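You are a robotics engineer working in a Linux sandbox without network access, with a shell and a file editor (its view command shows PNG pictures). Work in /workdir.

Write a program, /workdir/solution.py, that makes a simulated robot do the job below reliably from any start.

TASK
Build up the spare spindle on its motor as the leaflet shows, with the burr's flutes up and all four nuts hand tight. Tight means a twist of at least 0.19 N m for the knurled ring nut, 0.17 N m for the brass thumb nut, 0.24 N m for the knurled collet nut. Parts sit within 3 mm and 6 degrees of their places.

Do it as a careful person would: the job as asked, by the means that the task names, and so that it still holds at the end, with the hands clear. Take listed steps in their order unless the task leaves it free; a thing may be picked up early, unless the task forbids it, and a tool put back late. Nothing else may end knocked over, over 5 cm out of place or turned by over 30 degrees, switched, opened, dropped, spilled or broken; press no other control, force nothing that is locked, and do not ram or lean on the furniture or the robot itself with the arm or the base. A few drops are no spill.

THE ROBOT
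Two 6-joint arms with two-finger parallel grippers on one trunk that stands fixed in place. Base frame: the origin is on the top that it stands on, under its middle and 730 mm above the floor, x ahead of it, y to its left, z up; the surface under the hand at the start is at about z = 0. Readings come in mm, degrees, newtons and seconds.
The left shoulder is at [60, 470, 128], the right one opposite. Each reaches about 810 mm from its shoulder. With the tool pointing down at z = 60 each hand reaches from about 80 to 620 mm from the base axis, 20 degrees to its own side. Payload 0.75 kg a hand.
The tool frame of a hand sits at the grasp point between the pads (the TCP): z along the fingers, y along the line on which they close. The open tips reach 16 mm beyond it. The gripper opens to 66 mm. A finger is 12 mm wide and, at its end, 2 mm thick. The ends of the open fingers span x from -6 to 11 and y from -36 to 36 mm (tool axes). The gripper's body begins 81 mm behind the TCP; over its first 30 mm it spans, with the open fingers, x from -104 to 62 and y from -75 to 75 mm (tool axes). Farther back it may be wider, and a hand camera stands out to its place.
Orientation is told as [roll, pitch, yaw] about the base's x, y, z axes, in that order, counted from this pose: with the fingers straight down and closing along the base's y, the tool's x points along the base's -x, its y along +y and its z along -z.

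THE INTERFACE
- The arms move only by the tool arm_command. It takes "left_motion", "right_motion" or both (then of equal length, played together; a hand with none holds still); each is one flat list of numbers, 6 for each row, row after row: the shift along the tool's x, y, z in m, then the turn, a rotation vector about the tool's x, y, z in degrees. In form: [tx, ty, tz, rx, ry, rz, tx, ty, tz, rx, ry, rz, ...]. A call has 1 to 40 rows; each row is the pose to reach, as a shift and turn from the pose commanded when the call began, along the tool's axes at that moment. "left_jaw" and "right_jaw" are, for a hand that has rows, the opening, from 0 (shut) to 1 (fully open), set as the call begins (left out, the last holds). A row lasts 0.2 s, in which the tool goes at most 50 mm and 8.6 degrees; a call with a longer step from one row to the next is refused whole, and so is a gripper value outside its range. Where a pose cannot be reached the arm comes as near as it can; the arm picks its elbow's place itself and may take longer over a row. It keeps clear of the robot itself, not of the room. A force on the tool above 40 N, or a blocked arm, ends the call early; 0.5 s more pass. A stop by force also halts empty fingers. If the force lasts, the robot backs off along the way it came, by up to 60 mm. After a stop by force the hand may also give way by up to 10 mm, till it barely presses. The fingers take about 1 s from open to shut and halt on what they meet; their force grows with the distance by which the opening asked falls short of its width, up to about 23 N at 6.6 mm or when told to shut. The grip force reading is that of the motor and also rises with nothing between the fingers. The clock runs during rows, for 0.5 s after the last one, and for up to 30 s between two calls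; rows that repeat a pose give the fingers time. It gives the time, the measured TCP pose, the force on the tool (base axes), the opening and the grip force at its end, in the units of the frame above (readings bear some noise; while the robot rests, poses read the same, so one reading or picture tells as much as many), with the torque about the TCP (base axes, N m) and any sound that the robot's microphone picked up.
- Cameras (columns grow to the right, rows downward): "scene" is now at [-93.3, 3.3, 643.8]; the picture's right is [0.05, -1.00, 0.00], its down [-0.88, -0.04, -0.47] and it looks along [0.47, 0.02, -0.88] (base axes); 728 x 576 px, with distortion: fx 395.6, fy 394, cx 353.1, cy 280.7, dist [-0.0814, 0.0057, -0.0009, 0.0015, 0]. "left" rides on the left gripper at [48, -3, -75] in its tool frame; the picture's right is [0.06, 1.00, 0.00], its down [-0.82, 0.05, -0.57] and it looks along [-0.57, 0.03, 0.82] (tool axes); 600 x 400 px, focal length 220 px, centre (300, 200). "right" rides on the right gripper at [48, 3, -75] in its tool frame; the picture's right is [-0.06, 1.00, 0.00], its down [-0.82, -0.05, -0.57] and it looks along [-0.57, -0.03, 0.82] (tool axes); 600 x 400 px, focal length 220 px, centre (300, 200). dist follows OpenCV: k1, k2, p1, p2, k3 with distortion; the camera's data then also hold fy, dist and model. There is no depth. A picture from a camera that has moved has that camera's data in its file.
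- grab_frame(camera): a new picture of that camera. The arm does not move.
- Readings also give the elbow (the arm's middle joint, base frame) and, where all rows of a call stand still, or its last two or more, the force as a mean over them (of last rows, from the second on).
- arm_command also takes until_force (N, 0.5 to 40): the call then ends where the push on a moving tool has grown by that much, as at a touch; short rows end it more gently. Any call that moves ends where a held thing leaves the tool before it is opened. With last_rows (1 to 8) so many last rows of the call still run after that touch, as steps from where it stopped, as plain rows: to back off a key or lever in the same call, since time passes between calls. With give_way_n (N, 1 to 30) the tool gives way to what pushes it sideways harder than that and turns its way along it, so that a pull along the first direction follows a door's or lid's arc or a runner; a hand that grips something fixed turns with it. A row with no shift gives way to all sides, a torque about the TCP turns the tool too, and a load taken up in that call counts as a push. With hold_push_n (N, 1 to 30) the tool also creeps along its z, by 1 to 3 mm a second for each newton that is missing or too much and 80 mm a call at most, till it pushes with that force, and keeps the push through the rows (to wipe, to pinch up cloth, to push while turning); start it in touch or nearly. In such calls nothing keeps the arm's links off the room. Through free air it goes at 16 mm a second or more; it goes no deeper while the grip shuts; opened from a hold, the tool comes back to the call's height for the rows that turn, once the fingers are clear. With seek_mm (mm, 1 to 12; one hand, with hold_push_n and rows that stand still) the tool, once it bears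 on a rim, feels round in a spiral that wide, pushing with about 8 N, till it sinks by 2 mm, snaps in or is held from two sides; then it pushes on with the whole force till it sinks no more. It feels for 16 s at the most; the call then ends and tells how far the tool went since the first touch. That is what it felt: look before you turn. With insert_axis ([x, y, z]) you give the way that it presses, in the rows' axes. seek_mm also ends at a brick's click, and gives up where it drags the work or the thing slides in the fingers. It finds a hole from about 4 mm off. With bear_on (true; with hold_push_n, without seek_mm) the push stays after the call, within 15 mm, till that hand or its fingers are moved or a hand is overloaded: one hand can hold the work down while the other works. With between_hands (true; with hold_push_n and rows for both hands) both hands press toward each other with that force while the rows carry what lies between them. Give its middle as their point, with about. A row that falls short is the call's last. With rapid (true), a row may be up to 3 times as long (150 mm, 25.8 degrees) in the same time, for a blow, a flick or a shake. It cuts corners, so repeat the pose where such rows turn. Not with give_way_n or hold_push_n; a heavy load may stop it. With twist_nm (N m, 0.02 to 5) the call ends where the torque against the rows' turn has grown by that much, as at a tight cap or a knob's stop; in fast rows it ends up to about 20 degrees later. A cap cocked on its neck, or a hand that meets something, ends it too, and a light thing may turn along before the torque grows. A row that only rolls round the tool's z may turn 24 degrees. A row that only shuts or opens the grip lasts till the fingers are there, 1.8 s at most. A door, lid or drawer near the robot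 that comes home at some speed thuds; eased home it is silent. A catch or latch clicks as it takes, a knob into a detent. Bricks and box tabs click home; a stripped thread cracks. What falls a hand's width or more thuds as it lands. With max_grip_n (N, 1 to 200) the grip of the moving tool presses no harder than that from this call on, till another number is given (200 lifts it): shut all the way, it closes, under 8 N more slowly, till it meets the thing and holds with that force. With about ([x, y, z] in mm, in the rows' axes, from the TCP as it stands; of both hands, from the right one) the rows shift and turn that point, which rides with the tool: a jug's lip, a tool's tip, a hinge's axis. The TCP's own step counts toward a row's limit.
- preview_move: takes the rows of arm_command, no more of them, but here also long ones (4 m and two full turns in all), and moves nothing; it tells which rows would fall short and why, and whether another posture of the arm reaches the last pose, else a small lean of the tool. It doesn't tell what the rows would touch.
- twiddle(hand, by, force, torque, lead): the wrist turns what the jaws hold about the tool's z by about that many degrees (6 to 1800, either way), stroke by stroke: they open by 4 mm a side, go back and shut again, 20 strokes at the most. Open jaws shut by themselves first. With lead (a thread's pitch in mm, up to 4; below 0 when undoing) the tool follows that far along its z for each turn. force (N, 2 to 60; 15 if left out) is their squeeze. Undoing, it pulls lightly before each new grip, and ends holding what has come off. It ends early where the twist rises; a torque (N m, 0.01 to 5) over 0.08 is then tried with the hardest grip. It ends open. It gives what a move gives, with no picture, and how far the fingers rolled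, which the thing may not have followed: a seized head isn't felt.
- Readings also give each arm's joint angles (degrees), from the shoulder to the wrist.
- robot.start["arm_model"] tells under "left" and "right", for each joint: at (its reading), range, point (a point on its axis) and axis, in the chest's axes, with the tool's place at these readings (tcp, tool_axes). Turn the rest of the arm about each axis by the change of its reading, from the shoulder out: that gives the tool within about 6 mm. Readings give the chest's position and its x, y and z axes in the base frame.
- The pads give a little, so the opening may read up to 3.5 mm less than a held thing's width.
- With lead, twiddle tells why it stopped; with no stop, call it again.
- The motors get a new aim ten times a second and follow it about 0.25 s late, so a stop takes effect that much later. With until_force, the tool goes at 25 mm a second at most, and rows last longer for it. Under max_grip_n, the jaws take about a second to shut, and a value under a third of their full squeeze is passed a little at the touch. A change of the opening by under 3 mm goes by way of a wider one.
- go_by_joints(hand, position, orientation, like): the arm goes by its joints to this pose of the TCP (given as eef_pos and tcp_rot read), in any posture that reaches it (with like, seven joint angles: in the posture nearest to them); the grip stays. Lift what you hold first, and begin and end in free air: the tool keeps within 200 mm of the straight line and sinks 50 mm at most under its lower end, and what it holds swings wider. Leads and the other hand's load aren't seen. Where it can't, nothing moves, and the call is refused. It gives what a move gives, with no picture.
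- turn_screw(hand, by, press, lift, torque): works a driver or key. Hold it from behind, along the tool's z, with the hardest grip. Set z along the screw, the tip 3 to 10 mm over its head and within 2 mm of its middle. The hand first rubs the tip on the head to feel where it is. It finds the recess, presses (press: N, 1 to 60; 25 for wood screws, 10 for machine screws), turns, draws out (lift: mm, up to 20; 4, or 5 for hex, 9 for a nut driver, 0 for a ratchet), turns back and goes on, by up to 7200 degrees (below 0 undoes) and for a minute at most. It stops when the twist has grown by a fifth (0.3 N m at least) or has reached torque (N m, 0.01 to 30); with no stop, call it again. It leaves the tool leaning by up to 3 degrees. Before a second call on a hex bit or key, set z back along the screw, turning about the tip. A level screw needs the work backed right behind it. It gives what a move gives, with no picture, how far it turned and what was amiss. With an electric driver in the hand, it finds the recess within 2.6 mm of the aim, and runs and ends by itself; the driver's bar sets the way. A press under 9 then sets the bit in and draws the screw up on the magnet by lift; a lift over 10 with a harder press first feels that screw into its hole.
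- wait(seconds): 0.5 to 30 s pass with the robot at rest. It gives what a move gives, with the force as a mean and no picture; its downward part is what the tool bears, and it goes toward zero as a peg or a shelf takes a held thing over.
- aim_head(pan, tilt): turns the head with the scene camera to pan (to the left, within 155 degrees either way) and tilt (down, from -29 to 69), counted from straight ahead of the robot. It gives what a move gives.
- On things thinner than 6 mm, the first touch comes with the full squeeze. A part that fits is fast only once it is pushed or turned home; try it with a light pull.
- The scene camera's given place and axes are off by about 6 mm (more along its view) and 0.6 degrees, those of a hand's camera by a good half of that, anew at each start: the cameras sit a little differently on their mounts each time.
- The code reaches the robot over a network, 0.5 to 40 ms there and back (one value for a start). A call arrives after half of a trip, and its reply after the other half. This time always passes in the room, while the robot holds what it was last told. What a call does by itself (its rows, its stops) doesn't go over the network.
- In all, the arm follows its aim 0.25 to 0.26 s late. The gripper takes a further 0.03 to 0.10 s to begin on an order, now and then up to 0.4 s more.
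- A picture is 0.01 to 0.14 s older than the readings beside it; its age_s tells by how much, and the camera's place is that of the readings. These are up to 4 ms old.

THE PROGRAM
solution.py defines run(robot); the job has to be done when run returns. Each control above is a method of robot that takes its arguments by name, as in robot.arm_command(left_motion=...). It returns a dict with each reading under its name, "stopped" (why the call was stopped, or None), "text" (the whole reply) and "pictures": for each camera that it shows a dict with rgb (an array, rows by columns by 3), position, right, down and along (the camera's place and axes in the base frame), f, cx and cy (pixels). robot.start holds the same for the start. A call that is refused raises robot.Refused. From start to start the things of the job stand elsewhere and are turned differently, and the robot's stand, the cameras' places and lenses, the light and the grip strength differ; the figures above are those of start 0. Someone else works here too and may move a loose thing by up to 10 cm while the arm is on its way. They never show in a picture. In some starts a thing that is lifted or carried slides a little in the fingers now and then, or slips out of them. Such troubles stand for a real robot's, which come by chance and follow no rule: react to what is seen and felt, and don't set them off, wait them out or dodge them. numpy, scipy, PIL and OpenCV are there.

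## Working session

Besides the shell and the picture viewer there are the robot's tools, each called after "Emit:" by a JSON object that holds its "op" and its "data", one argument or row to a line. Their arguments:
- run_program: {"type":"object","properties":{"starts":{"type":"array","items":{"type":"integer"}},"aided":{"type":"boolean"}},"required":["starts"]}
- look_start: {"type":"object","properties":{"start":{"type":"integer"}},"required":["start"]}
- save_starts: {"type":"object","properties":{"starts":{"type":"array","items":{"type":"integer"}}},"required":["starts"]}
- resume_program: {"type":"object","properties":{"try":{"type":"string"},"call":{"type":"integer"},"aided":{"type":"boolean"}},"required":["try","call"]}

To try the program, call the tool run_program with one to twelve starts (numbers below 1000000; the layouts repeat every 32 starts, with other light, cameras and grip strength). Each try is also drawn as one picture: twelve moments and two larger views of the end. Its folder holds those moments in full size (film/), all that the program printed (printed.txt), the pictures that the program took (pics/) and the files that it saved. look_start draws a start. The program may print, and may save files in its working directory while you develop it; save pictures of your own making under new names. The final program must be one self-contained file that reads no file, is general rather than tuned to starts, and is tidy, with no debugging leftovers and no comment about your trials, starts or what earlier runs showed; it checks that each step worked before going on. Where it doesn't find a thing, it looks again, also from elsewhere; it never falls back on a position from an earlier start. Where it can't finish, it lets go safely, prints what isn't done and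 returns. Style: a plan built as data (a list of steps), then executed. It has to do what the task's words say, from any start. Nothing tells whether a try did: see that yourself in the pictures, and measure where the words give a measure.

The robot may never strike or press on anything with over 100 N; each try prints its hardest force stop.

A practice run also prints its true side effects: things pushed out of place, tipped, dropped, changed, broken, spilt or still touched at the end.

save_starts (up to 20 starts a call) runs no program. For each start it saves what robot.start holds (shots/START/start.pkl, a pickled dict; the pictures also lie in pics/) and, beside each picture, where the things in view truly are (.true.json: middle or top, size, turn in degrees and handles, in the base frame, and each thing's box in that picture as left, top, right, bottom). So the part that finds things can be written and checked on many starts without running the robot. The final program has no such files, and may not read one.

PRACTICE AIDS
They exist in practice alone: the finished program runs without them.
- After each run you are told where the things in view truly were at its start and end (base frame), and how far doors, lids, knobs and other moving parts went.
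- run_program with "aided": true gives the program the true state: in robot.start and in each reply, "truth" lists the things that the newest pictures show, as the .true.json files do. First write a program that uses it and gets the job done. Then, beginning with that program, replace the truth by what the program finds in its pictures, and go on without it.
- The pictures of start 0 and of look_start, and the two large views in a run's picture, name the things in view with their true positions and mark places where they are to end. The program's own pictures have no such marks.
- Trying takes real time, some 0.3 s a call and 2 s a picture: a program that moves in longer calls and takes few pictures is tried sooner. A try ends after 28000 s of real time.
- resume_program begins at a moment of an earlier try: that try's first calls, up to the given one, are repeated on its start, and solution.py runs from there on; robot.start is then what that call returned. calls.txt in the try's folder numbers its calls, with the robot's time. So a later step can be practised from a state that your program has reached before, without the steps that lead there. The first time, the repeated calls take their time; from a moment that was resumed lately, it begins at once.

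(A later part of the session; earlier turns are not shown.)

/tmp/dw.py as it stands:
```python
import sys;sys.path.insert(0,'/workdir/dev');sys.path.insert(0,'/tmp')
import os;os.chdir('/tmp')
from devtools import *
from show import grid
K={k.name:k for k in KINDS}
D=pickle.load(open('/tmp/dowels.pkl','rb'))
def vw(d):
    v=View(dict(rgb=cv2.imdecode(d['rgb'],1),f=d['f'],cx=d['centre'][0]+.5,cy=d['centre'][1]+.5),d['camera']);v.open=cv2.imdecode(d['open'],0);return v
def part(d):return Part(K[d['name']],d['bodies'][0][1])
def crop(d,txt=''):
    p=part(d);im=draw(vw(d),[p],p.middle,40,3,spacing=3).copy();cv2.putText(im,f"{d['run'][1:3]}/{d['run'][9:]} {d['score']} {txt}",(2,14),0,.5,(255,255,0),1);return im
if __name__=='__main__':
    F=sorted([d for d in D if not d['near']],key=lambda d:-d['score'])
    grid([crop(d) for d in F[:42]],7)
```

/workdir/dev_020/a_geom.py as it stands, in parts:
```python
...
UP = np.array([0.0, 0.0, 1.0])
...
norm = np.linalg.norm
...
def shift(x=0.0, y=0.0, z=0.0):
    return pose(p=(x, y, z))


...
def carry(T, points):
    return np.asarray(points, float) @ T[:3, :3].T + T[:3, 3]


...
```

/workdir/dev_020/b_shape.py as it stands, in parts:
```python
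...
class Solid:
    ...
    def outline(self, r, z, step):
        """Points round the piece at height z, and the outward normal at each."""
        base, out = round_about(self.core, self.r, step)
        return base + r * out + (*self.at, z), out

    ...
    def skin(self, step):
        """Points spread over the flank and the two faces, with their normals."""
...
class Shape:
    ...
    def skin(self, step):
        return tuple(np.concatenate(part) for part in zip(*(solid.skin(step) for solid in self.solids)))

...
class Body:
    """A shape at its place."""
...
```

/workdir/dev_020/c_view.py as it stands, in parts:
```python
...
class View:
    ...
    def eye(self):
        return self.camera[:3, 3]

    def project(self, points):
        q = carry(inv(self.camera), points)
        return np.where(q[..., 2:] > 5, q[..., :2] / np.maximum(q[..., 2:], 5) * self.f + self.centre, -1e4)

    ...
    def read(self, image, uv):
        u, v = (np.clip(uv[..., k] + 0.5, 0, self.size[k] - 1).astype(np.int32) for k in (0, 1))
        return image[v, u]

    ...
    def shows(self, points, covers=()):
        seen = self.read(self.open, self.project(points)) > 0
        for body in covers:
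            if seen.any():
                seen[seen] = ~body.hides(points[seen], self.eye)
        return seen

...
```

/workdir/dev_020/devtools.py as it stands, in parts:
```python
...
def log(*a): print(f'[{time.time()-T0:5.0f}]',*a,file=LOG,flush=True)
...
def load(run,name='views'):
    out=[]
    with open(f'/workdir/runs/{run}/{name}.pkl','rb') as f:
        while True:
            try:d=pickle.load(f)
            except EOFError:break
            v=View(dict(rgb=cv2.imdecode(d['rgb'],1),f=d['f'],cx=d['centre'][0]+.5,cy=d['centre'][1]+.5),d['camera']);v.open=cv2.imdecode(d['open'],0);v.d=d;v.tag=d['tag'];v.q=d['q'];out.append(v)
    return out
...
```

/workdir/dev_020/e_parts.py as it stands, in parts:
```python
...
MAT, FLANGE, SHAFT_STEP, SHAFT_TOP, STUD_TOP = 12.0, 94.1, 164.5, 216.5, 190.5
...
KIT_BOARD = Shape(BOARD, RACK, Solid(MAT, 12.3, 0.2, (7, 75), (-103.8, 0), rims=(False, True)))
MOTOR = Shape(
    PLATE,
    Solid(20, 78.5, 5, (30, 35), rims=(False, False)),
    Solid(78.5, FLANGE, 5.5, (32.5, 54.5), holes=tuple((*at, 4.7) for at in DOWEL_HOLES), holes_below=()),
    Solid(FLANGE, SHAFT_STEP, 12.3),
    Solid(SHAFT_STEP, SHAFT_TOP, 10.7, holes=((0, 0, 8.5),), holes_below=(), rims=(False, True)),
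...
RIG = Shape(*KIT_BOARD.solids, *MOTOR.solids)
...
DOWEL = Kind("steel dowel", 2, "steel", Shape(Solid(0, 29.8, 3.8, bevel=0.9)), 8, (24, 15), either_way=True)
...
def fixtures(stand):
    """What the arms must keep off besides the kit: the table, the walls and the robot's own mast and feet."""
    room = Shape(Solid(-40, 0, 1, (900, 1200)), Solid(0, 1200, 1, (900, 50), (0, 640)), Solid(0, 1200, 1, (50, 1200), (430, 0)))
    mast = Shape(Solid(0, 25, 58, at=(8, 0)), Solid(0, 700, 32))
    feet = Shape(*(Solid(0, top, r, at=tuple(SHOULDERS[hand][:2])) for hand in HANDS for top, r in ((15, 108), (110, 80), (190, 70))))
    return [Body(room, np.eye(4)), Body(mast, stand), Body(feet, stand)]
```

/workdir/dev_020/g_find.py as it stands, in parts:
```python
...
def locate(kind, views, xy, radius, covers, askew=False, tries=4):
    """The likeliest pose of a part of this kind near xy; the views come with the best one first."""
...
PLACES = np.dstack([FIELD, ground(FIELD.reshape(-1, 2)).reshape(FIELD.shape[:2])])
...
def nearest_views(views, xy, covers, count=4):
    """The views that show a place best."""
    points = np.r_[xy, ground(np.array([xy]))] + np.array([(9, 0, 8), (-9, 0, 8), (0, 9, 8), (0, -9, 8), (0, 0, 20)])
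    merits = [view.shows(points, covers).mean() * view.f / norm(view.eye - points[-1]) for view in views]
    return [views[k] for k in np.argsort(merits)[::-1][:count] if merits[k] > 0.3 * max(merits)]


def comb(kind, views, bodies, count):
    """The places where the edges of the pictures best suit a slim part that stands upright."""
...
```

View /tmp/m.png

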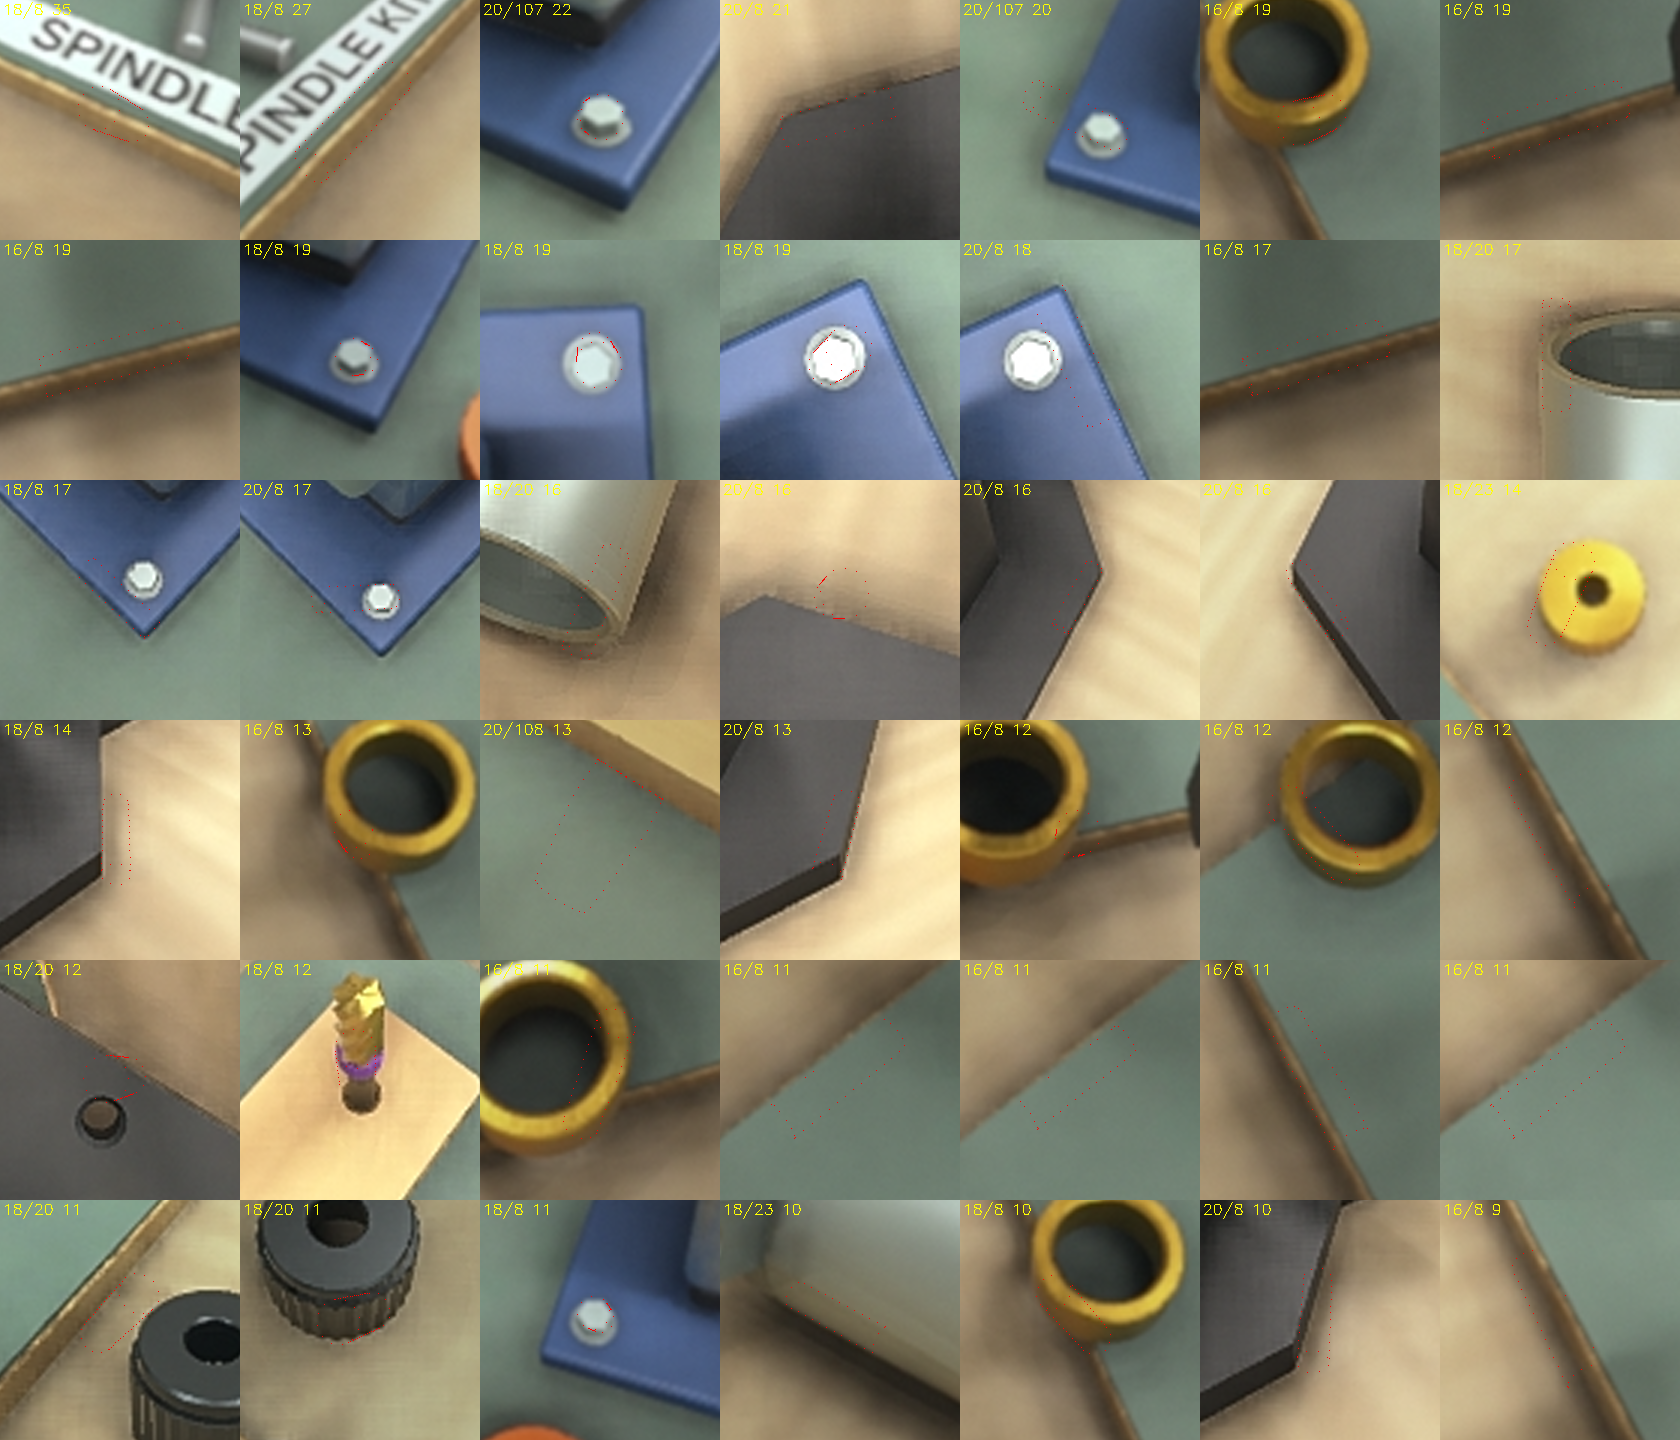

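```bash
cd /workdir; cat > /tmp/dw2.py <<'E'
from dw import *
def green_of(view):
    mat = PLACES[::4, ::4][PLACES[::4, ::4, 2] == MAT]
    mat = mat[view.shows(mat + UP, [Body(RIG, np.eye(4))])]
    return (np.median(view.read(view.soft, view.project(mat)), 0),len(mat)) if len(mat) > 40 else ((130, 150, 135),0)
im=np.full((900,900,3),255,np.uint8)
def pt(r,b):return int(300+r*1000),int(450-b*1000)
cv2.rectangle(im,pt(.045,.01),pt(.19,.17),(0,0,0));cv2.circle(im,pt(0,0),6,(0,150,0),1)
n0=0
for d in D:
    if d['near'] and not d['ok']:continue
    v=vw(d);p=part(d);g,n=green_of(v);n0+=n==0
    m=cv2.erode(v.outline(carry(p.T,p.shape.skin(2)[0])),np.ones((3,3)))>0
    c=np.log(v.soft[m]/np.float32(g)+.03);r,b=np.median(c[:,0]-c[:,1]),np.median(c[:,2]-c[:,1])
    cv2.circle(im,pt(r,b),4 if n else 7,(0,0,255) if d['ok'] else (255,0,0),-1 if n else 1)
print(n0);cv2.imwrite('/tmp/m.png',im[:,:,::-1])
E
cd /tmp; python /tmp/dw2.py
```

```text
10
```

View /tmp/m.png

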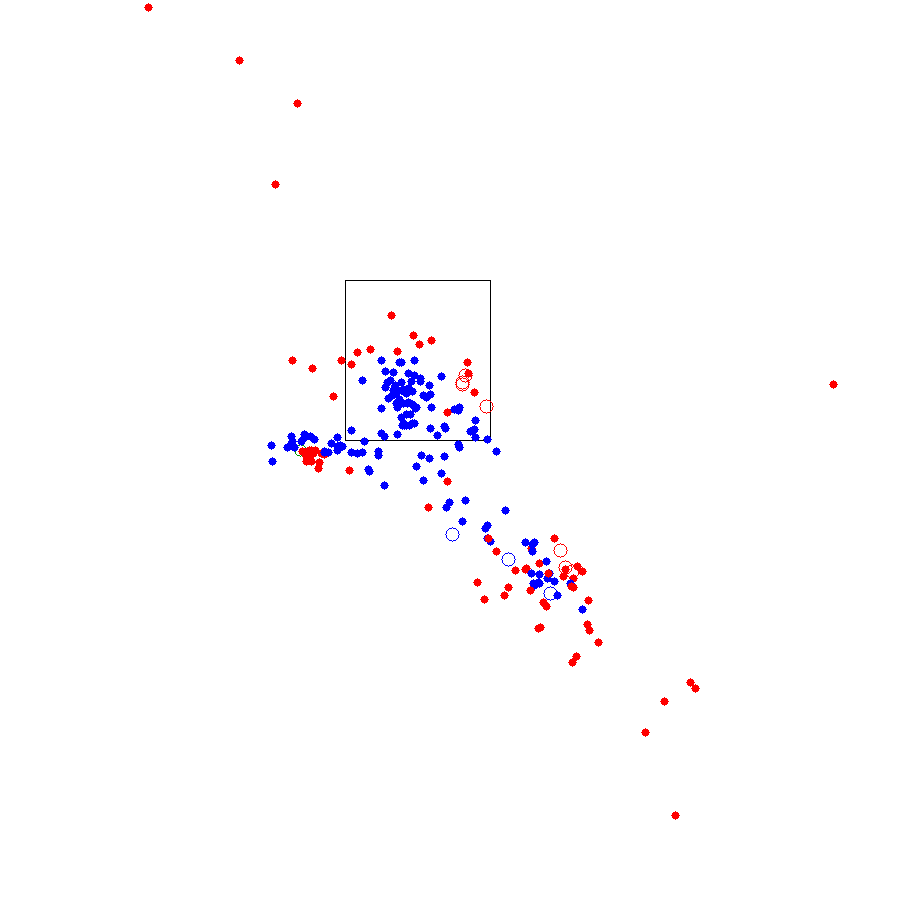

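```bash
cd /workdir; cat dev/findtest.py dev/data.py; sed -n 1,222p dev/b_shape.py | grep -n "def \|^class " ; cat > /tmp/r8b.py <<'E'
import sys;sys.path.insert(0,'/workdir/dev');sys.path.insert(0,'/tmp')
import os;os.chdir('/tmp')
from devtools import *
V=load('020_start8');print([v.tag[0] for v in V])
stand=shift(-283,-39);fx=fixtures(stand);covers=[Body(MOTOR,np.eye(4)),Body(KIT_BOARD,np.eye(4))]+fx[1:]
for n in (11,len(V)):
    t=time.time();print(n,[c.round().tolist() for c in comb(DOWEL,V[:n],covers,25)],time.time()-t)
    near=nearest_views(V[:n],np.array([-100,4.]),covers);p=locate(DOWEL,near,np.array([-100,4.]),7,covers);print(p.middle,p.tilt,p.share,p.score)
E
timeout 550 python /tmp/r8b.py
```

```text
import sys;sys.path.insert(0,'/workdir/dev')
from data import *
import g_find
K={k.name:k for k in KINDS};rig=Body(RIG,np.eye(4))
for r in RUNS[int(sys.argv[1]):int(sys.argv[2])]:
    S,V,N,T,stand=dataset(r);L=find_leaflet(S[0]);B=[rig,Body(SHEET,L@SHEET_LEAN),Body(SHEET_FOOT,L)]+fixtures(stand)[1:]
    t=time.time();P=search(S+V,B,[]);print(r,round(time.time()-t),len(P),'min share',round(min(p.share for p in P),2))
    pickle.dump([(p.kind.name,p.T,p.flat) for p in P],open(f'/tmp/found_{r}.pkl','wb'))
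    for t in T:
        if t['name'] not in K:continue
        k=K[t['name']];C=[p for p in P if p.kind is k and norm((p.middle-t['p'])[:2])<15]
        if not C:print('   MISSED',k.name,t['p'].round(),t['tilt']);continue
        p=C[0];P.remove(p);tilt=angle(p.T[:3,2],UP);tt=t['tilt']
        if k.either_way:tilt,tt=min(tilt,180-tilt),min(tt,180-tt)
        if abs(tilt-tt)>10 or norm((p.middle-t['p'])[:2])>4:print('   off',k.name,t['p'].round(),t['tilt'],round(tilt),p.middle-t['p'],round(p.share,2))
    for p in P:print('   FALSE',p.kind.name,p.middle.round(),round(p.tilt),round(p.share,2),round(p.score))
    if len(sys.argv)>3:
        for d in g_find.DBG2:
            if d[0] in('odd','upright'):print('     ',*d)
    g_find.DBG2.clear()
import sys,os;sys.path.insert(0,'/workdir/dev');os.chdir('/tmp')
from devtools import *
RUNS=['015_start%d'%s for s in (66,68,69,73,75,78,80,84,87,92)]+['014_start%d'%s for s in (0,1,8,27,32)]+['011_start%d'%s for s in (0,1,8,27)]
def dataset(run):
    V=load(run);truth,m,stand=pickle.load(open(f'/workdir/runs/{run}/truth.pkl','rb'))
    S=[v for v in V if v.tag=='scene'][:1]
    for v in S:
        T=find_motor(v);v.camera=inv(T)@v.camera
    T=[dict(t,p=np.array(t['centre'])-m) for t in truth.values()]
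    return S,[v for v in V if v.tag=='survey'],[v for v in V if v.tag=='near'],T,stand
10:def round_about(core, radius, step):
25:class Solid:
39:    def __post_init__(self):
43:    def outline(self, r, z, step):
48:    def edges(self, eye, step):
77:    def hull(self):
83:    def hides(self, points, eye, skin=0.2):
107:    def skin(self, step):
122:class Shape:
125:    def __init__(self, *solids):
133:    def skin(self, step):
137:    def cloud(self):
140:    def hides(self, points, eye):
143:    def edges(self, eye, step):
152:class Body:
158:    def middle(self):
161:    def hides(self, points, eye):
170:class Group:
173:    def __init__(self, *bodies):
176:    def edges(self, eye, step):
186:class Cloud:
189:    def __init__(self, points, size=16):
199:class Obstacles:
202:    def __init__(self, bodies):
208:    def outside(into, sizes, points):
213:    def distance(self, points):
217:    def room(self, cloud, T, within=12.0):
['h', 's', 's', 's', 's', 's', 's', 's', 's', 's', 's', 'n', 'i', 'n', 'i', 'n', 'i', 'n', 'i', 'n', 'i', 'n', 'i', 'n', 'n', 'n', 'n', 'n', 'n', 'n', 'n', 'n', 'i', 'n', 'i', 'n', 'i', 'n', 'i', 'n', 'i']
11 [[122.0, 62.0], [-36.0, 318.0], [-30.0, 326.0], [104.0, -297.0], [192.0, 302.0], [-190.0, 166.0], [213.0, -400.0], [-50.0, 351.0], [40.0, -68.0]] 3.798419952392578
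[-99.91   3.89  26.86] 0.024862874244315984 0.7297297120094299 15.529999344348907
41 [[-100.0, 2.0], [51.0, -58.0], [122.0, 62.0], [-274.0, -396.0], [-30.0, 326.0], [-268.0, -402.0], [212.0, -399.0], [98.0, -290.0], [-36.0, 318.0], [-302.0, -428.0], [-50.0, 351.0]] 5.621824026107788
[-99.88   3.79  26.85] 0.24409919787143342 0.8084365725517273 48.34834753751755
```

```bash
cd /workdir; cat >> /tmp/r8b.py <<'E'
p=np.array([-100,4,27.])
print([(i,round(norm(v.eye-p)),int(v.shows(p[None],covers)[0]),v.d.get('at')) for i,v in enumerate(V) if v.tag=='near'][6:15])
n=31;print(n,[c.round().tolist() for c in comb(DOWEL,V[:n],covers,25)])
near=nearest_views(V[:n],np.array([-100,4.]),covers);p=locate(DOWEL,near,np.array([-100,4.]),7,covers);print(p.middle,p.tilt,p.share,p.score)
E
timeout 550 python /tmp/r8b.py | tail -3; /tmp/L 020 8 | sed -n 5,9p | cut -c1-300
```

```text
[(23, 182, 1, array([-110.,  -10.,   12.])), (24, 286, 0, array([-130., -160.,   12.])), (25, 393, 0, array([-110., -310.,   12.])), (26, 371, 0, array([  20., -340.,   12.])), (27, 391, 0, array([ 150., -300.,   12.])), (28, 253, 0, array([  20., -170.,   12.])), (29, 274, 0, array([ 150., -150.,   12.])), (30, 264, 0, array([150., -10.,  12.])), (31, 219, 0, array([ 38.32, -66.2 ,  15.58]))]
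31 [[122.0, 62.0], [-36.0, 318.0], [-267.0, -402.0], [-30.0, 326.0], [-274.0, -396.0], [212.0, -399.0], [98.0, -290.0], [-50.0, 351.0], [126.0, -114.0], [-302.0, -428.0], [-192.0, 164.0], [40.0, -68.0]]
[-99.79   3.85  26.93] 0.10052284057682033 0.8039455413818359 21.73360382080078
 # 32 arm_command right hand out of reach, approached as far as the arm can: row 22 (row 22: the arm would meet the robot's body; short by 6.0 mm and 5.0 degrees)
 inspect steel dowel [-259.74 -401.84 3.55] 90 True 0.65 21 TRUE [-100. 4. 27.] tilt 0 yaw -67.0
 inspect steel dowel [-131.43 -462.48 3.51] 90 True 0.64 4 TRUE [-100. 4. 27.] tilt 0 yaw -67.0
 inspect steel dowel [-139.82 -450.58 3.56] 90 True 0.91 13 TRUE [-100. 4. 27.] tilt 0 yaw -67.0
 inspect steel dowel [-138.84 -451.65 3.65] 90 True 0.77 16 TRUE [-100. 4. 27.] tilt 0 yaw -67.0
```

```bash
cd /workdir; for s in 101 107 108 113 117 120 16 20 23 28; do echo "-- $s"; /tmp/L 020 $s | awk '/^==/{h=$0} /TROUBLE|peck|MOTOR|^ #/{if(h){print h;h=""}print}' | cut -c1-150 | head -24; done
```

```text
-- 101
== steel dowel (47.8, 27)
 peck 92.3
== knurled ring nut (379.3, 258)
 TROUBLE the knurled ring nut is not where it was (400.4, 265)
 MOTOR [-1.64 -2.75 -0.35] TRUE [ 0. 0. 114.] tilt 0 yaw -90.0
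 MOTOR [-0.1 -0.36 -0.22] TRUE [ 0. 0. 114.] tilt 0 yaw -90.0
 # 333 arm_command stopped in row 3 (left hand): the torque grew by the amount asked
 # 343 arm_command stopped in row 3 (left hand): the torque grew by the amount asked
 # 349 arm_command stopped in row 3 (left hand): the torque grew by the amount asked
 # 354 arm_command stopped in row 3 (left hand): the torque grew by the amount asked
== brass thumb nut (595.0, 408)
 # 444 arm_command stopped in row 7 (left hand): the held thing left the tool
 TROUBLE the brass thumb nut slipped from the fingers (662.7, 445)
 # 541 arm_command stopped in row 5 (left hand): the torque grew by the amount asked
 # 546 arm_command stopped in row 3 (left hand): the torque grew by the amount asked
== brass thumb nut (855.0, 557)
 # 678 arm_command stopped in row 12 (right hand): the torque grew by the amount asked
 # 685 arm_command stopped in row 3 (right hand): the torque grew by the amount asked
 # 695 arm_command stopped in row 5 (right hand): the torque grew by the amount asked
 # 700 arm_command stopped in row 5 (right hand): the torque grew by the amount asked
 # 707 arm_command stopped in row 3 (right hand): the torque grew by the amount asked
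== brass thumb nut (1162.3, 713)
 # 724 arm_command stopped in row 3 (left hand): the torque grew by the amount asked
 # 728 arm_command stopped in row 5 (left hand): the torque grew by the amount asked
-- 107
== steel dowel (45.5, 27)
 TROUBLE the steel dowel is not where it was (88.8, 34)
== ball bearing (484.0, 284)
 MOTOR [-0.79 2.21 0.7 ] TRUE [ 0. 1. 114.] tilt 0 yaw -90.0
== knurled ring nut (538.1, 331)
 # 403 arm_command stopped in row 3 (left hand): the torque grew by the amount asked
 # 407 arm_command stopped in row 3 (left hand): the torque grew by the amount asked
 # 416 arm_command stopped in row 3 (left hand): the torque grew by the amount asked
 # 421 arm_command stopped in row 3 (left hand): the torque grew by the amount asked
== nose housing (679.9, 427)
 TROUBLE the nose housing is not where it was (702.9, 433)
 peck 123.0
 peck 122.4
== brass thumb nut (839.3, 539)
 # 617 arm_command stopped in row 2 (left hand): the torque grew by the amount asked
 # 621 arm_command stopped in row 5 (left hand): the torque grew by the amount asked
 # 625 arm_command stopped in row 3 (left hand): the torque grew by the amount asked
== brass thumb nut (993.8, 635)
 # 701 arm_command stopped in row 3 (right hand): the torque grew by the amount asked
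 # 706 arm_command stopped in row 8 (right hand): the torque grew by the amount asked
 # 711 arm_command stopped in row 3 (right hand): the torque grew by the amount asked
 # 715 arm_command stopped in row 3 (right hand): the torque grew by the amount asked
 # 724 arm_command stopped in row 3 (right hand): the torque grew by the amount asked
== brass thumb nut (1134.4, 730)
-- 108
== steel dowel (118.7, 59)
 MOTOR [-1.43 -1.55 0.09] TRUE [ 0. 0. 114.] tilt 0 yaw -90.0
 peck 94.4
 peck 95.8
 peck 96.4
== end shield (186.7, 113)
 MOTOR [0.15 1.61 0.01] TRUE [ 0. 0. 114.] tilt 0 yaw -90.0
== knurled ring nut (397.3, 269)
 # 337 arm_command stopped in row 3 (left hand): the torque grew by the amount asked
 # 342 arm_command stopped in row 3 (left hand): the torque grew by the amount asked
 # 346 arm_command stopped in row 3 (left hand): the torque grew by the amount asked
 # 350 arm_command stopped in row 3 (left hand): the torque grew by the amount asked
== brass thumb nut (583.2, 404)
 # 489 arm_command stopped in row 3 (left hand): the torque grew by the amount asked
 # 493 arm_command stopped in row 3 (left hand): the torque grew by the amount asked
== brass thumb nut (749.6, 504)
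 # 581 arm_command stopped in row 12 (right hand): the torque grew by the amount asked
 # 587 arm_command stopped in row 4 (right hand): the torque grew by the amount asked
 # 601 arm_command stopped in row 3 (right hand): the torque grew by the amount asked
== brass thumb nut (899.3, 607)
 # 618 arm_command stopped in row 3 (left hand): the torque grew by the amount asked
 # 625 arm_command stopped in row 7 (left hand): the torque grew by the amount asked
 # 629 arm_command stopped in row 3 (left hand): the torque grew by the amount asked
 # 634 arm_command stopped in row 3 (left hand): the torque grew by the amount asked
-- 113
== knurled ring nut (392.8, 259)
 # 320 arm_command stopped in row 3 (left hand): the torque grew by the amount asked
 # 325 arm_command stopped in row 3 (left hand): the torque grew by the amount asked
 # 329 arm_command stopped in row 3 (left hand): the torque grew by the amount asked
 # 333 arm_command stopped in row 3 (left hand): the torque grew by the amount asked
== brass thumb nut (574.8, 385)
 # 477 arm_command stopped in row 3 (left hand): the torque grew by the amount asked
 # 481 arm_command stopped in row 5 (left hand): the torque grew by the amount asked
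 # 485 arm_command stopped in row 3 (left hand): the torque grew by the amount asked
== brass thumb nut (752.0, 495)
 peck 220.8
 # 597 arm_command stopped in row 9 (right hand): the torque grew by the amount asked
 # 602 arm_command stopped in row 3 (right hand): the torque grew by the amount asked
 # 608 arm_command stopped in row 3 (right hand): the torque grew by the amount asked
 # 615 arm_command stopped in row 3 (right hand): the torque grew by the amount asked
== brass thumb nut (919.0, 621)
 # 630 arm_command stopped in row 2 (left hand): the torque grew by the amount asked
 # 642 arm_command stopped in row 7 (left hand): the torque grew by the amount asked
 # 646 arm_command stopped in row 3 (left hand): the torque grew by the amount asked
 # 650 arm_command stopped in row 3 (left hand): the torque grew by the amount asked
 # 654 arm_command stopped in row 3 (left hand): the torque grew by the amount asked
== knurled collet nut (1096.9, 747)
 # 810 arm_command stopped in row 4 (left hand): the torque grew by the amount asked
 # 815 arm_command stopped in row 3 (left hand): the torque grew by the amount asked
-- 117
== knurled ring nut (355.6, 256)
 # 315 arm_command stopped in row 3 (left hand): the torque grew by the amount asked
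 # 320 arm_command stopped in row 3 (left hand): the torque grew by the amount asked
 # 328 arm_command stopped in row 3 (left hand): the torque grew by the amount asked
 # 335 arm_command stopped in row 3 (left hand): the torque grew by the amount asked
== brass thumb nut (526.7, 385)
 # 505 arm_command stopped in row 12 (left hand): the torque grew by the amount asked
 # 513 arm_command stopped in row 5 (left hand): the torque grew by the amount asked
 # 519 arm_command stopped in row 3 (left hand): the torque grew by the amount asked
== brass thumb nut (799.4, 528)
 # 538 arm_command heard: thud | stopped in row 14 (right hand): the held thing left the tool
 TROUBLE the brass thumb nut slipped from the fingers (820.4, 539)
 # 626 arm_command stopped in row 12 (right hand): the torque grew by the amount asked
 # 635 arm_command stopped in row 4 (right hand): the torque grew by the amount asked
 # 641 arm_command stopped in row 3 (right hand): the torque grew by the amount asked
 # 647 arm_command stopped in row 6 (right hand): the torque grew by the amount asked
 # 654 arm_command stopped in row 6 (right hand): the torque grew by the amount asked
 # 660 arm_command stopped in row 7 (right hand): the torque grew by the amount asked
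 # 668 arm_command stopped in row 6 (right hand): the torque grew by the amount asked
== brass thumb nut (1019.2, 674)
 # 685 arm_command stopped in row 3 (left hand): the torque grew by the amount asked
 # 696 arm_command stopped in row 3 (left hand): the torque grew by the amount asked
 # 700 arm_command stopped in row 5 (left hand): the torque grew by the amount asked
 # 707 arm_command stopped in row 3 (left hand): the torque grew by the amount asked
-- 120
== end shield (222.7, 107)
 # 120 arm_command stopped in row 8 (left hand): the held thing left the tool
 TROUBLE the end shield slipped from the fingers (259.9, 121)
== ball bearing (411.3, 204)
 # 215 arm_command stopped in row 12 (left hand): the held thing left the tool
 TROUBLE the ball bearing slipped from the fingers (437.9, 216)
== knurled ring nut (658.3, 363)
 # 438 arm_command stopped in row 3 (left hand): the torque grew by the amount asked
 # 442 arm_command stopped in row 3 (left hand): the torque grew by the amount asked
 # 446 arm_command stopped in row 3 (left hand): the torque grew by the amount asked
 # 450 arm_command stopped in row 3 (left hand): the torque grew by the amount asked
== nose housing (798.6, 456)
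 # 508 arm_command heard: thud | stopped in row 10 (left hand): the held thing left the tool
 TROUBLE the nose housing slipped from the fingers (936.2, 509)
== brass thumb nut (1058.6, 579)
 # 641 arm_command stopped in row 3 (left hand): the torque grew by the amount asked
 # 647 arm_command stopped in row 3 (left hand): the torque grew by the amount asked
== brass thumb nut (1186.6, 657)
 # 750 arm_command stopped in row 12 (right hand): the torque grew by the amount asked
 # 763 arm_command stopped in row 3 (right hand): the torque grew by the amount asked
 # 775 arm_command stopped in row 3 (right hand): the torque grew by the amount asked
 # 785 arm_command stopped in row 3 (right hand): the torque grew by the amount asked
== brass thumb nut (1398.5, 791)
 # 805 arm_command stopped in row 3 (left hand): the torque grew by the amount asked
-- 16
== steel dowel (168.8, 79)
 peck 95.5
 peck 100.7
 peck 102.6
 peck 99.8
 TROUBLE the steel dowel does not go into its place (245.1, 144)
== end shield (379.0, 214)
 TROUBLE the end shield is not where it was (401.4, 221)
== ball bearing (626.9, 371)
 # 384 arm_command stopped in row 8 (left hand): the held thing left the tool
 TROUBLE the ball bearing slipped from the fingers (648.1, 385)
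== knurled ring nut (754.3, 453)
 # 520 arm_command stopped in row 3 (left hand): the torque grew by the amount asked
 # 524 arm_command stopped in row 3 (left hand): the torque grew by the amount asked
 # 529 arm_command stopped in row 3 (left hand): the torque grew by the amount asked
 # 533 arm_command stopped in row 3 (left hand): the torque grew by the amount asked
== brass thumb nut (930.4, 587)
 # 657 arm_command stopped in row 3 (left hand): the torque grew by the amount asked
 # 662 arm_command stopped in row 7 (left hand): the torque grew by the amount asked
 # 666 arm_command stopped in row 3 (left hand): the torque grew by the amount asked
== brass thumb nut (1065.3, 680)
 # 773 arm_command stopped in row 12 (right hand): the torque grew by the amount asked
 # 780 arm_command stopped in row 3 (right hand): the torque grew by the amount asked
 # 802 arm_command stopped in row 8 (right hand): the torque grew by the amount asked
-- 20
== ball bearing (402.6, 250)
 TROUBLE the ball bearing is not where it was (412.5, 254)
== knurled ring nut (516.9, 319)
 # 388 arm_command stopped in row 6 (left hand): the torque grew by the amount asked
 # 398 arm_command stopped in row 3 (left hand): the torque grew by the amount asked
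 # 402 arm_command stopped in row 3 (left hand): the torque grew by the amount asked
 # 406 arm_command stopped in row 3 (left hand): the torque grew by the amount asked
== brass thumb nut (833.5, 493)
 # 576 arm_command stopped in row 5 (left hand): the torque grew by the amount asked
 # 580 arm_command stopped in row 5 (left hand): the torque grew by the amount asked
 # 584 arm_command stopped in row 3 (left hand): the torque grew by the amount asked
== brass thumb nut (996.7, 595)
 # 699 arm_command stopped in row 12 (right hand): the torque grew by the amount asked
 # 705 arm_command stopped in row 3 (right hand): the torque grew by the amount asked
 # 709 arm_command stopped in row 3 (right hand): the torque grew by the amount asked
 # 715 arm_command stopped in row 3 (right hand): the torque grew by the amount asked
== brass thumb nut (1225.8, 721)
 # 734 arm_command stopped in row 2 (left hand): the torque grew by the amount asked
 # 741 arm_command stopped in row 5 (left hand): the torque grew by the amount asked
 # 745 arm_command stopped in row 4 (left hand): the torque grew by the amount asked
 # 749 arm_command stopped in row 3 (left hand): the torque grew by the amount asked
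== knurled collet nut (1386.6, 836)
 # 894 arm_command stopped in row 3 (left hand): the torque grew by the amount asked
 # 898 arm_command stopped in row 6 (left hand): the torque grew by the amount asked
-- 23
== steel dowel (202.9, 82)
 TROUBLE the steel dowel is not where it was (224.1, 89)
== knurled ring nut (686.1, 357)
 # 417 arm_command stopped in row 3 (left hand): the torque grew by the amount asked
 # 424 arm_command stopped in row 3 (left hand): the torque grew by the amount asked
 # 435 arm_command stopped in row 3 (left hand): the torque grew by the amount asked
 # 439 arm_command stopped in row 3 (left hand): the torque grew by the amount asked
== brass thumb nut (962.6, 516)
 # 617 arm_command stopped in row 5 (left hand): the torque grew by the amount asked
 # 621 arm_command stopped in row 3 (left hand): the torque grew by the amount asked
== brass thumb nut (1148.7, 631)
 # 698 arm_command stopped in row 12 (right hand): the torque grew by the amount asked
 # 705 arm_command stopped in row 8 (right hand): the torque grew by the amount asked
 # 711 arm_command stopped in row 3 (right hand): the torque grew by the amount asked
 # 730 arm_command stopped in row 3 (right hand): the torque grew by the amount asked
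== brass thumb nut (1302.8, 736)
 # 748 arm_command stopped in row 3 (left hand): the torque grew by the amount asked
 # 755 arm_command stopped in row 8 (left hand): the torque grew by the amount asked
 # 759 arm_command stopped in row 3 (left hand): the torque grew by the amount asked
 # 763 arm_command stopped in row 3 (left hand): the torque grew by the amount asked
 # 767 arm_command stopped in row 3 (left hand): the torque grew by the amount asked
== knurled collet nut (1496.6, 869)
 # 938 arm_command stopped in row 5 (left hand): the torque grew by the amount asked
 # 944 arm_command stopped in row 5 (left hand): the torque grew by the amount asked
-- 28
== knurled ring nut (437.7, 299)
 # 371 arm_command stopped in row 3 (left hand): the torque grew by the amount asked
 # 380 arm_command stopped in row 3 (left hand): the torque grew by the amount asked
 # 387 arm_command stopped in row 3 (left hand): the torque grew by the amount asked
 # 393 arm_command stopped in row 3 (left hand): the torque grew by the amount asked
== nose housing (586.1, 399)
 peck 127.3
== brass thumb nut (683.2, 460)
 # 550 arm_command stopped in row 3 (left hand): the torque grew by the amount asked
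 # 557 arm_command stopped in row 3 (left hand): the torque grew by the amount asked
== brass thumb nut (865.1, 567)
 # 635 arm_command stopped in row 12 (right hand): the torque grew by the amount asked
 # 640 arm_command stopped in row 3 (right hand): the torque grew by the amount asked
 # 661 arm_command stopped in row 4 (right hand): the torque grew by the amount asked
== brass thumb nut (1017.2, 667)
 # 678 arm_command stopped in row 3 (left hand): the torque grew by the amount asked
 # 692 arm_command stopped in row 3 (left hand): the torque grew by the amount asked
 # 697 arm_command stopped in row 4 (left hand): the torque grew by the amount asked
 # 705 arm_command stopped in row 3 (left hand): the torque grew by the amount asked
== knurled collet nut (1275.5, 812)
 TROUBLE the left arm cannot reach there (1330.5, 849)
 TROUBLE the left arm cannot reach there (1387.8, 880)
 TROUBLE the left arm cannot reach there (1408.3, 890)
 TROUBLE the left arm cannot reach there (1427.9, 900)
```

```bash
cd /workdir; sed -i 's/grep -v "preview_move/grep -v "the torque grew by\\|preview_move/' /tmp/L; /tmp/L 020 108 "^== steel dowel .118" "^ *inspect end" | cut -c1-170 | head -60; echo; /tmp/L 020 16 "^== steel dowel .168" "^== end" | cut -c1-170 | head -90
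```

```text
== steel dowel (118.7, 59)
 MOTOR [-1.43 -1.55 0.09] TRUE [ 0. 0. 114.] tilt 0 yaw -90.0
 inspect steel dowel [-102.95 -55.2 26.88] 0 True 0.75 20 TRUE [-103. -55. 27.] tilt 0 yaw -128.0
 inspect steel dowel [-102.94 -55.31 26.83] 0 True 0.81 41 TRUE [-103. -55. 27.] tilt 0 yaw -128.0
 grip steel dowel right 1.2 lean 20 [10.21 -0. 32.75] to [-28 -28] 1 [ 74. 16. 107. 2. 36. -1.] [ 73. 23. 81. -17. 64. 60.]
 close 0.85 [-0.03 0.15 0.01 0.03 -0.03 0.01] 0.78 TRUE [-103. -55. 27.] tilt 0 yaw -128.0
 at [ 0.38 0.12 -0.76 0.12 0.01 -0. ] [-1.8, -5.1, 0.3]
 shut 6.3 [-0.86 -0.28 -0.51 0.17 -0.29 0.37]
 fits ([0.3, -0.7, -0.1, 0.5, 0.9, -0.7], 0.74) ([1.2, -0.6, -1.3, 0.4, -1.0, -0.7], 0.77) 0.74
 held foot [-31.19 -31.77 115.59] mid [-31.09 -31.53 130.49] 1.0 TRUE [-29. -30. 129.] tilt 1 yaw 177.0
 down 1.5 [-0.76 0.87] 105.7 [1.1, 0.9, 2.8] 0.3
 down 1.7 [-0.72 0.39] 104.0 [0.6, 1.2, 1.6] 0.3
 down 2.9 [ 1.38 -0.22] 101.1 [1.0, 1.3, 2.6] 0.3
 down 3.1 [ 1.02 -0.55] 98.0 [-0.8, -1.3, 1.9] 0.3
 down 2.7 [0.17 0.25] 95.3 [-0.3, 1.1, 2.5] 0.2
 down 1.3 [0.04 0.42] 94.0 [0.1, 1.0, 2.0] 0.1
 down 0.3 [0.04 0.41] 93.7 [-0.7, 0.0, 5.8] 0.1
 down 0.1 [0.02 0.67] 93.6 [-1.1, -1.1, 8.4] 0.2
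 fits ([0.1, -0.1, -0.1, 0.3, 0.6, -0.3], 0.58) ([0.4, -0.2, 1.0, 0.0, -1.8, -0.2], 0.53) 0.74
 held foot [-29.64 -29.31 93.83] mid [-29.5 -29.19 108.73] 0.7 TRUE [-27. -27. 107.] tilt 1 yaw 176.0
 peck 94.4
 down 0.3 [0.25 0.88] 94.1 [-1.2, 1.3, 10.0] 0.5
 down 0.3 [0.56 1.07] 93.8 [-1.5, -0.3, 10.4] 0.7
 fits ([0.2, -0.3, -0.1, -0.0, 1.1, -0.2], 0.61) ([0.2, -0.3, -0.1, -0.0, 1.1, -0.2], 0.61) 0.74
 held foot [-29.34 -29.16 93.84] mid [-29.27 -29.12 108.74] 0.3 TRUE [-27. -27. 108.] tilt 1 yaw 176.0
 peck 95.8
 down 2.1 [-0.45 -0.37] 93.7 [1.7, 2.7, 1.9] 0.3
 down 0.5 [-0.38 -0.26] 93.2 [-1.0, 0.3, 5.9] 0.2
 down 0.3 [-0.28 -0.07] 92.9 [-1.5, 0.2, 8.3] 0.2
 fits ([-0.1, -0.2, -0.2, -0.4, 0.1, 0.1], 0.61) ([-4.0, -0.1, -4.0, 0.7, -14.4, -0.6], 0.5) 0.75
 held foot [-29.61 -29.62 93.74] mid [-29.53 -29.74 108.64] 0.6 TRUE [-28. -28. 107.] tilt 1 yaw 175.0
 peck 96.4
 down 2.3 [-0.66 -0.62] 94.1 [-0.5, 0.9, 0.6] 0.6
 down 2.2 [-0.6 -0.52] 91.9 [1.4, 2.5, 2.0] 0.8
 down 1.5 [-0.53 -0.16] 90.4 [1.0, 1.4, 2.4] 0.8
 down 1.8 [-0.4 0.11] 88.6 [-0.8, -1.4, 2.1] 0.8
 down 2.2 [-0.79 -0.35] 86.4 [-0.6, 1.6, 2.6] 0.9
 down 1.6 [-0.46 -0.33] 84.8 [0.4, 0.7, 2.0] 0.8
 down 1.5 [-0.44 -0.15] 83.3 [-0.7, 0.0, 5.2] 0.8
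 down 0.1 [-0.31 0.08] 83.2 [-1.5, 0.2, 7.0] 0.8
 sits 0.75 0.75 [-29.55 -29.57 81.73] 0.4
 TRUE [-28. -28. 97.] tilt 0 yaw 175.0 (186.7, 113)
== end shield (186.7, 113)

== steel dowel (168.8, 79)
 inspect steel dowel [-115.68 -290.41 15.5 ] 90 True 0.78 18 TRUE [-118. -293. 15.] tilt 27 yaw 22.0
 inspect steel dowel [-118.54 -294.13 15.62] 30 False 0.77 39 TRUE [-118. -293. 15.] tilt 27 yaw 22.0
 grip steel dowel right 1.2 lean 30 [14. -0. 30.98] to [-28 -28] 1 [ 58. -8. 140. 3. 50. 39.] [ 74. 19. 92. -25. 52. 60.]
 close 0.92 [-0.99 1.01 -0.17 2.07 0.88 0.06] 0.6 TRUE [-118. -293. 15.] tilt 27 yaw 22.0
 at [ 0.08 0.7 0.06 -0.25 -0.28 -0.17] [0.2, 1.3, 2.6]
 shut 6.4 [ 0.6 0.1 1.06 -0.06 -0.07 -0.17]
 fits ([-0.3, 0.1, 0.0, 0.0, -1.6, 0.0], 0.62) ([-0.0, 0.1, -0.1, 0.0, -3.7, 0.0], 0.67) 0.85
 held foot [-26.61 -26.88 114.35] mid [-26.98 -27.16 129.24] 1.8 TRUE [-27. -27. 129.] tilt 2 yaw 30.0
 down 1.3 [ 0.09 -0.48] 105.2 [0.1, 0.9, 2.5] 0.4
 down 2.0 [-0.15 -0.45] 103.2 [0.0, 0.7, 2.4] 0.4
 down 2.3 [ 0.01 -0.51] 100.9 [0.8, 1.0, 2.1] 0.2
 down 1.7 [-0.22 -0. ] 99.2 [0.4, 0.5, 1.4] 0.4
 down 2.4 [-0.07 0.63] 96.8 [0.2, 0.7, 2.0] 0.4
 down 3.1 [0.07 0.96] 93.7 [0.2, 0.1, 2.3] 0.4
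 down 0.3 [0.7 1.48] 93.3 [-1.3, 0.2, 10.2] 0.6
 down 0.0 [1.75 1.83] 93.3 [-1.1, 1.0, 10.9] 1.2
 fits ([0.4, -0.2, 0.1, 0.2, 0.8, -0.3], 0.77) ([0.4, -0.1, 0.1, -0.0, 0.9, -0.1], 0.71) 0.81
 held foot [-27.08 -26.47 93.54] mid [-27.24 -26.51 108.44] 0.6 TRUE [-27. -26. 108.] tilt 2 yaw 31.0
 peck 95.5
 down 3.0 [-0.09 -0.04] 92.5 [0.7, 2.8, 1.8] 0.5
 down 0.2 [0.16 0.44] 92.3 [-0.4, -1.2, 7.4] 0.7
 down -0.0 [0.49 0.58] 92.3 [-0.7, -2.9, 7.5] 0.8
 fits ([-0.0, 0.0, -0.0, 0.2, 0.0, -0.2], 0.67) ([-0.5, 0.1, -3.9, -0.5, -34.1, 0.6], 0.73) 0.8
 held foot [-17.19 -20.75 94.19] mid [-23.24 -24.6 107.25] 28.8 TRUE [-27. -27. 107.] tilt 3 yaw 32.0
 peck 100.7
 down 3.6 [0.4 0.61] 97.1 [2.9, 6.5, 1.1] 0.9
 down 0.8 [0.72 0.7 ] 96.3 [1.4, 2.8, 1.5] 1.0
 down 0.1 [0.48 1.05] 96.2 [0.5, 2.2, 6.6] 1.1
 down 0.3 [0.95 1.87] 95.9 [-0.1, 2.6, 8.8] 1.3
 fits ([0.1, 0.0, 0.0, -0.1, 0.0, 0.0], 0.69) ([0.3, 0.0, 0.2, -0.2, -4.2, 0.0], 0.71) 0.79
 held foot [-26.74 -25.37 94.28] mid [-26.81 -25.62 109.18] 1.0 TRUE [-31. -28. 113.] tilt 31 yaw 32.0
 peck 102.6
 down 2.1 [0.17 0.21] 100.5 [2.8, 6.2, 1.4] 0.3
 down 3.9 [-0.05 -0.56] 96.6 [2.2, 7.1, 2.0] 0.4
 down 1.3 [0.32 0.36] 95.3 [2.7, 5.2, 1.6] 0.4
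 down 0.9 [0.7 0.49] 94.4 [3.4, 7.1, 5.4] 0.5
 down -0.0 [0.85 0.63] 94.4 [3.7, 8.0, 5.8] 0.6
 down 0.1 [0.87 1.03] 94.3 [-1.5, -5.8, 2.8] 0.7
 down 0.1 [0.97 1.13] 94.2 [1.5, 2.3, 11.4] 0.7
 fits ([0.2, -0.0, 0.1, 0.0, -0.2, -0.0], 0.7) ([0.3, -0.0, 0.0, -0.1, -3.6, 0.0], 0.76) 0.77
 held foot [-25.8 -26.03 93.9 ] mid [-26.68 -26.56 108.76] 3.9 TRUE [-31. -29. 113.] tilt 31 yaw 32.0
 peck 99.8
 down 1.4 [-0.15 0.28] 98.4 [2.0, 4.4, 1.3] 1.2
 down 1.3 [-0.05 0.28] 97.1 [1.1, 5.2, 3.0] 1.2
 down 1.7 [-0.11 0.17] 95.4 [2.8, 7.1, 5.9] 1.2
 down 0.2 [0.09 0.79] 95.2 [3.7, 8.8, 4.9] 1.4
 down -0.0 [0.21 1.38] 95.2 [3.4, 6.9, 8.4] 1.4
 TROUBLE the steel dowel does not go into its place (245.1, 144)
 fits ([0.1, 0.0, 0.3, -0.1, -0.5, 0.0], 0.59) ([0.2, 0.0, 0.2, -0.1, -2.0, 0.0], 0.65) 0.61
 held foot [ -87.68 -154.27 30.5 ] mid [ -87.83 -154.79 45.39] 2.1 TRUE [ -89. -159. 50.] tilt 35 yaw 102.0
 down 1.8 [0.6 0.17] 21.0 [0.0, 0.3, 3.2] 0.4
 down 2.8 [ 0.46 -0.12] 18.2 [1.1, 1.3, 1.8] 0.4
 down 2.6 [ 0.23 -0.5 ] 15.6 [0.6, 0.3, 2.1] 0.4
 down 2.8 [-0.29 -0.03] 12.7 [1.5, 1.4, 2.3] 0.3
 down 1.9 [-0.51 -0.32] 10.8 [-0.4, 0.4, 2.4] 0.3
 down 1.8 [0.45 0.34] 9.0 [0.4, 0.7, 2.4] 0.4
 down 1.2 [-0.35 0.2 ] 7.8 [-0.1, 0.3, 2.5] 0.3
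 sits 0.1 0.41 [-29.17 -29.29 98.27] 1.7
 TRUE [28. 28. 97.] tilt 0 yaw -71.0 (271.5, 161)
 inspect steel dowel [ -83.93 -151.93 15.51] 90 True 0.73 18 TRUE [ -84. -151. 16.] tilt 90 yaw 159.0
 inspect steel dowel [ -85.12 -152.13 15.6 ] 90 True 0.76 39 TRUE [ -84. -151. 16.] tilt 90 yaw 159.0
 grip steel dowel right 13.7 lean 90 [-22. 0. 14.7] to [ -54. -288.] 0 [ 66. 13. 113. 2. 55. -1.] [ 48. -5. 137. 2. 49. -1.]
 close 0.84 [-0.01 -0.52 0.28 0.04 -0.04 0. ] 0.6 TRUE [ -84. -151. 16.] tilt 90 yaw 159.0
 at [ 0.22 0.27 0.31 0.11 0.03 -0.17] [-1.9, -3.9, -0.5]
 shut 6.8 [ 0.16 0.93 0.02 0.01 0.02 -0.17]
 fits ([-0.5, 0.0, -0.3, -0.0, -0.4, 0.5], 0.78) ([-1.1, 0.0, -0.2, -0.0, 1.6, 0.2], 0.79) 0.94
 held foot [ -53.29 -286.25 36.13] mid [ -62.63 -297.86 35.92] 90.8 TRUE [ -63. -298. 36.] tilt 90 yaw 141.0
 down 3.3 [ 0.03 -0.31] 21.9 [0.6, -0.1, 2.6] 89.8
 down 2.9 [-0.95 -0.26] 19.0 [-0.2, 0.5, 2.1] 89.8
 down 3.1 [ 0.53 -0.28] 15.9 [0.6, 0.0, 2.1] 89.7
 down 0.4 [ 0.62 -0.32] 15.5 [-1.9, -2.5, 13.2] 89.9
 inspect steel dowel [ -62.11 -301.05 15.49] 90 True 0.58 13 TRUE [ -62. -300. 16.] tilt 90 yaw 142.0
 inspect steel dowel [ -63.02 -300.3 15.68] 90 True 0.64 31 TRUE [ -62. -300. 16.] tilt 90 yaw 142.0
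 grip steel dowel right 6.9 lean 50 [20.39 0. 34.63] to [-28 -28] 1 [ 49. 25. 104. 1. 91. 0.] [ 82. 19. 100. -58. 53. 100.]
 close 0.96 [ 0.03 -0.83 0.23 -0.26 -0.04 0. ] 0.47 TRUE [ -62. -300. 16.] tilt 90 yaw 142.0
 at [-0.53 -0.23 -0.39 0. -0.13 0.08] [0.0, 0.0, -0.7]
 shut 6.6 [-0.53 -0.23 -0.39 -0. -0.03 0.08]
 fits ([0.4, 0.0, 0.3, -0.1, 1.0, 0.3], 0.66) ([1.5, -0.0, 0.2, -0.1, -2.6, 0.3], 0.72) 0.91
 held foot [-27.07 -29.04 111.35] mid [-27.77 -29.4 126.23] 3.0 TRUE [-28. -29. 127.] tilt 1 yaw 55.0
 down 2.7 [-0.3 0.05] 102.8 [-0.2, -0.8, 1.5] 0.1
 down 1.5 [0.02 0.58] 101.3 [-0.6, 0.2, 1.7] 0.0
 down 2.5 [-0.22 0.28] 98.8 [-0.1, 0.5, 1.5] 0.0
 down 3.1 [-0.26 0.17] 95.7 [0.0, 0.2, 2.0] 0.1
 down 2.6 [-0.44 -0.24] 93.0 [-0.5, 1.2, 2.8] 0.1
 down 1.5 [0.16 0.22] 91.5 [-0.2, 0.5, 2.6] 0.1
 down 2.5 [-0.13 0.32] 89.0 [-0.1, 0.1, 2.3] 0.1
 down 1.7 [0.11 0.36] 87.2 [-0.2, 0.5, 2.1] 0.1
 down 1.5 [0.2 0.56] 85.7 [0.2, 0.0, 1.8] 0.1
 down 1.6 [0.26 0.68] 84.1 [0.1, 0.9, 2.3] 0.1
```

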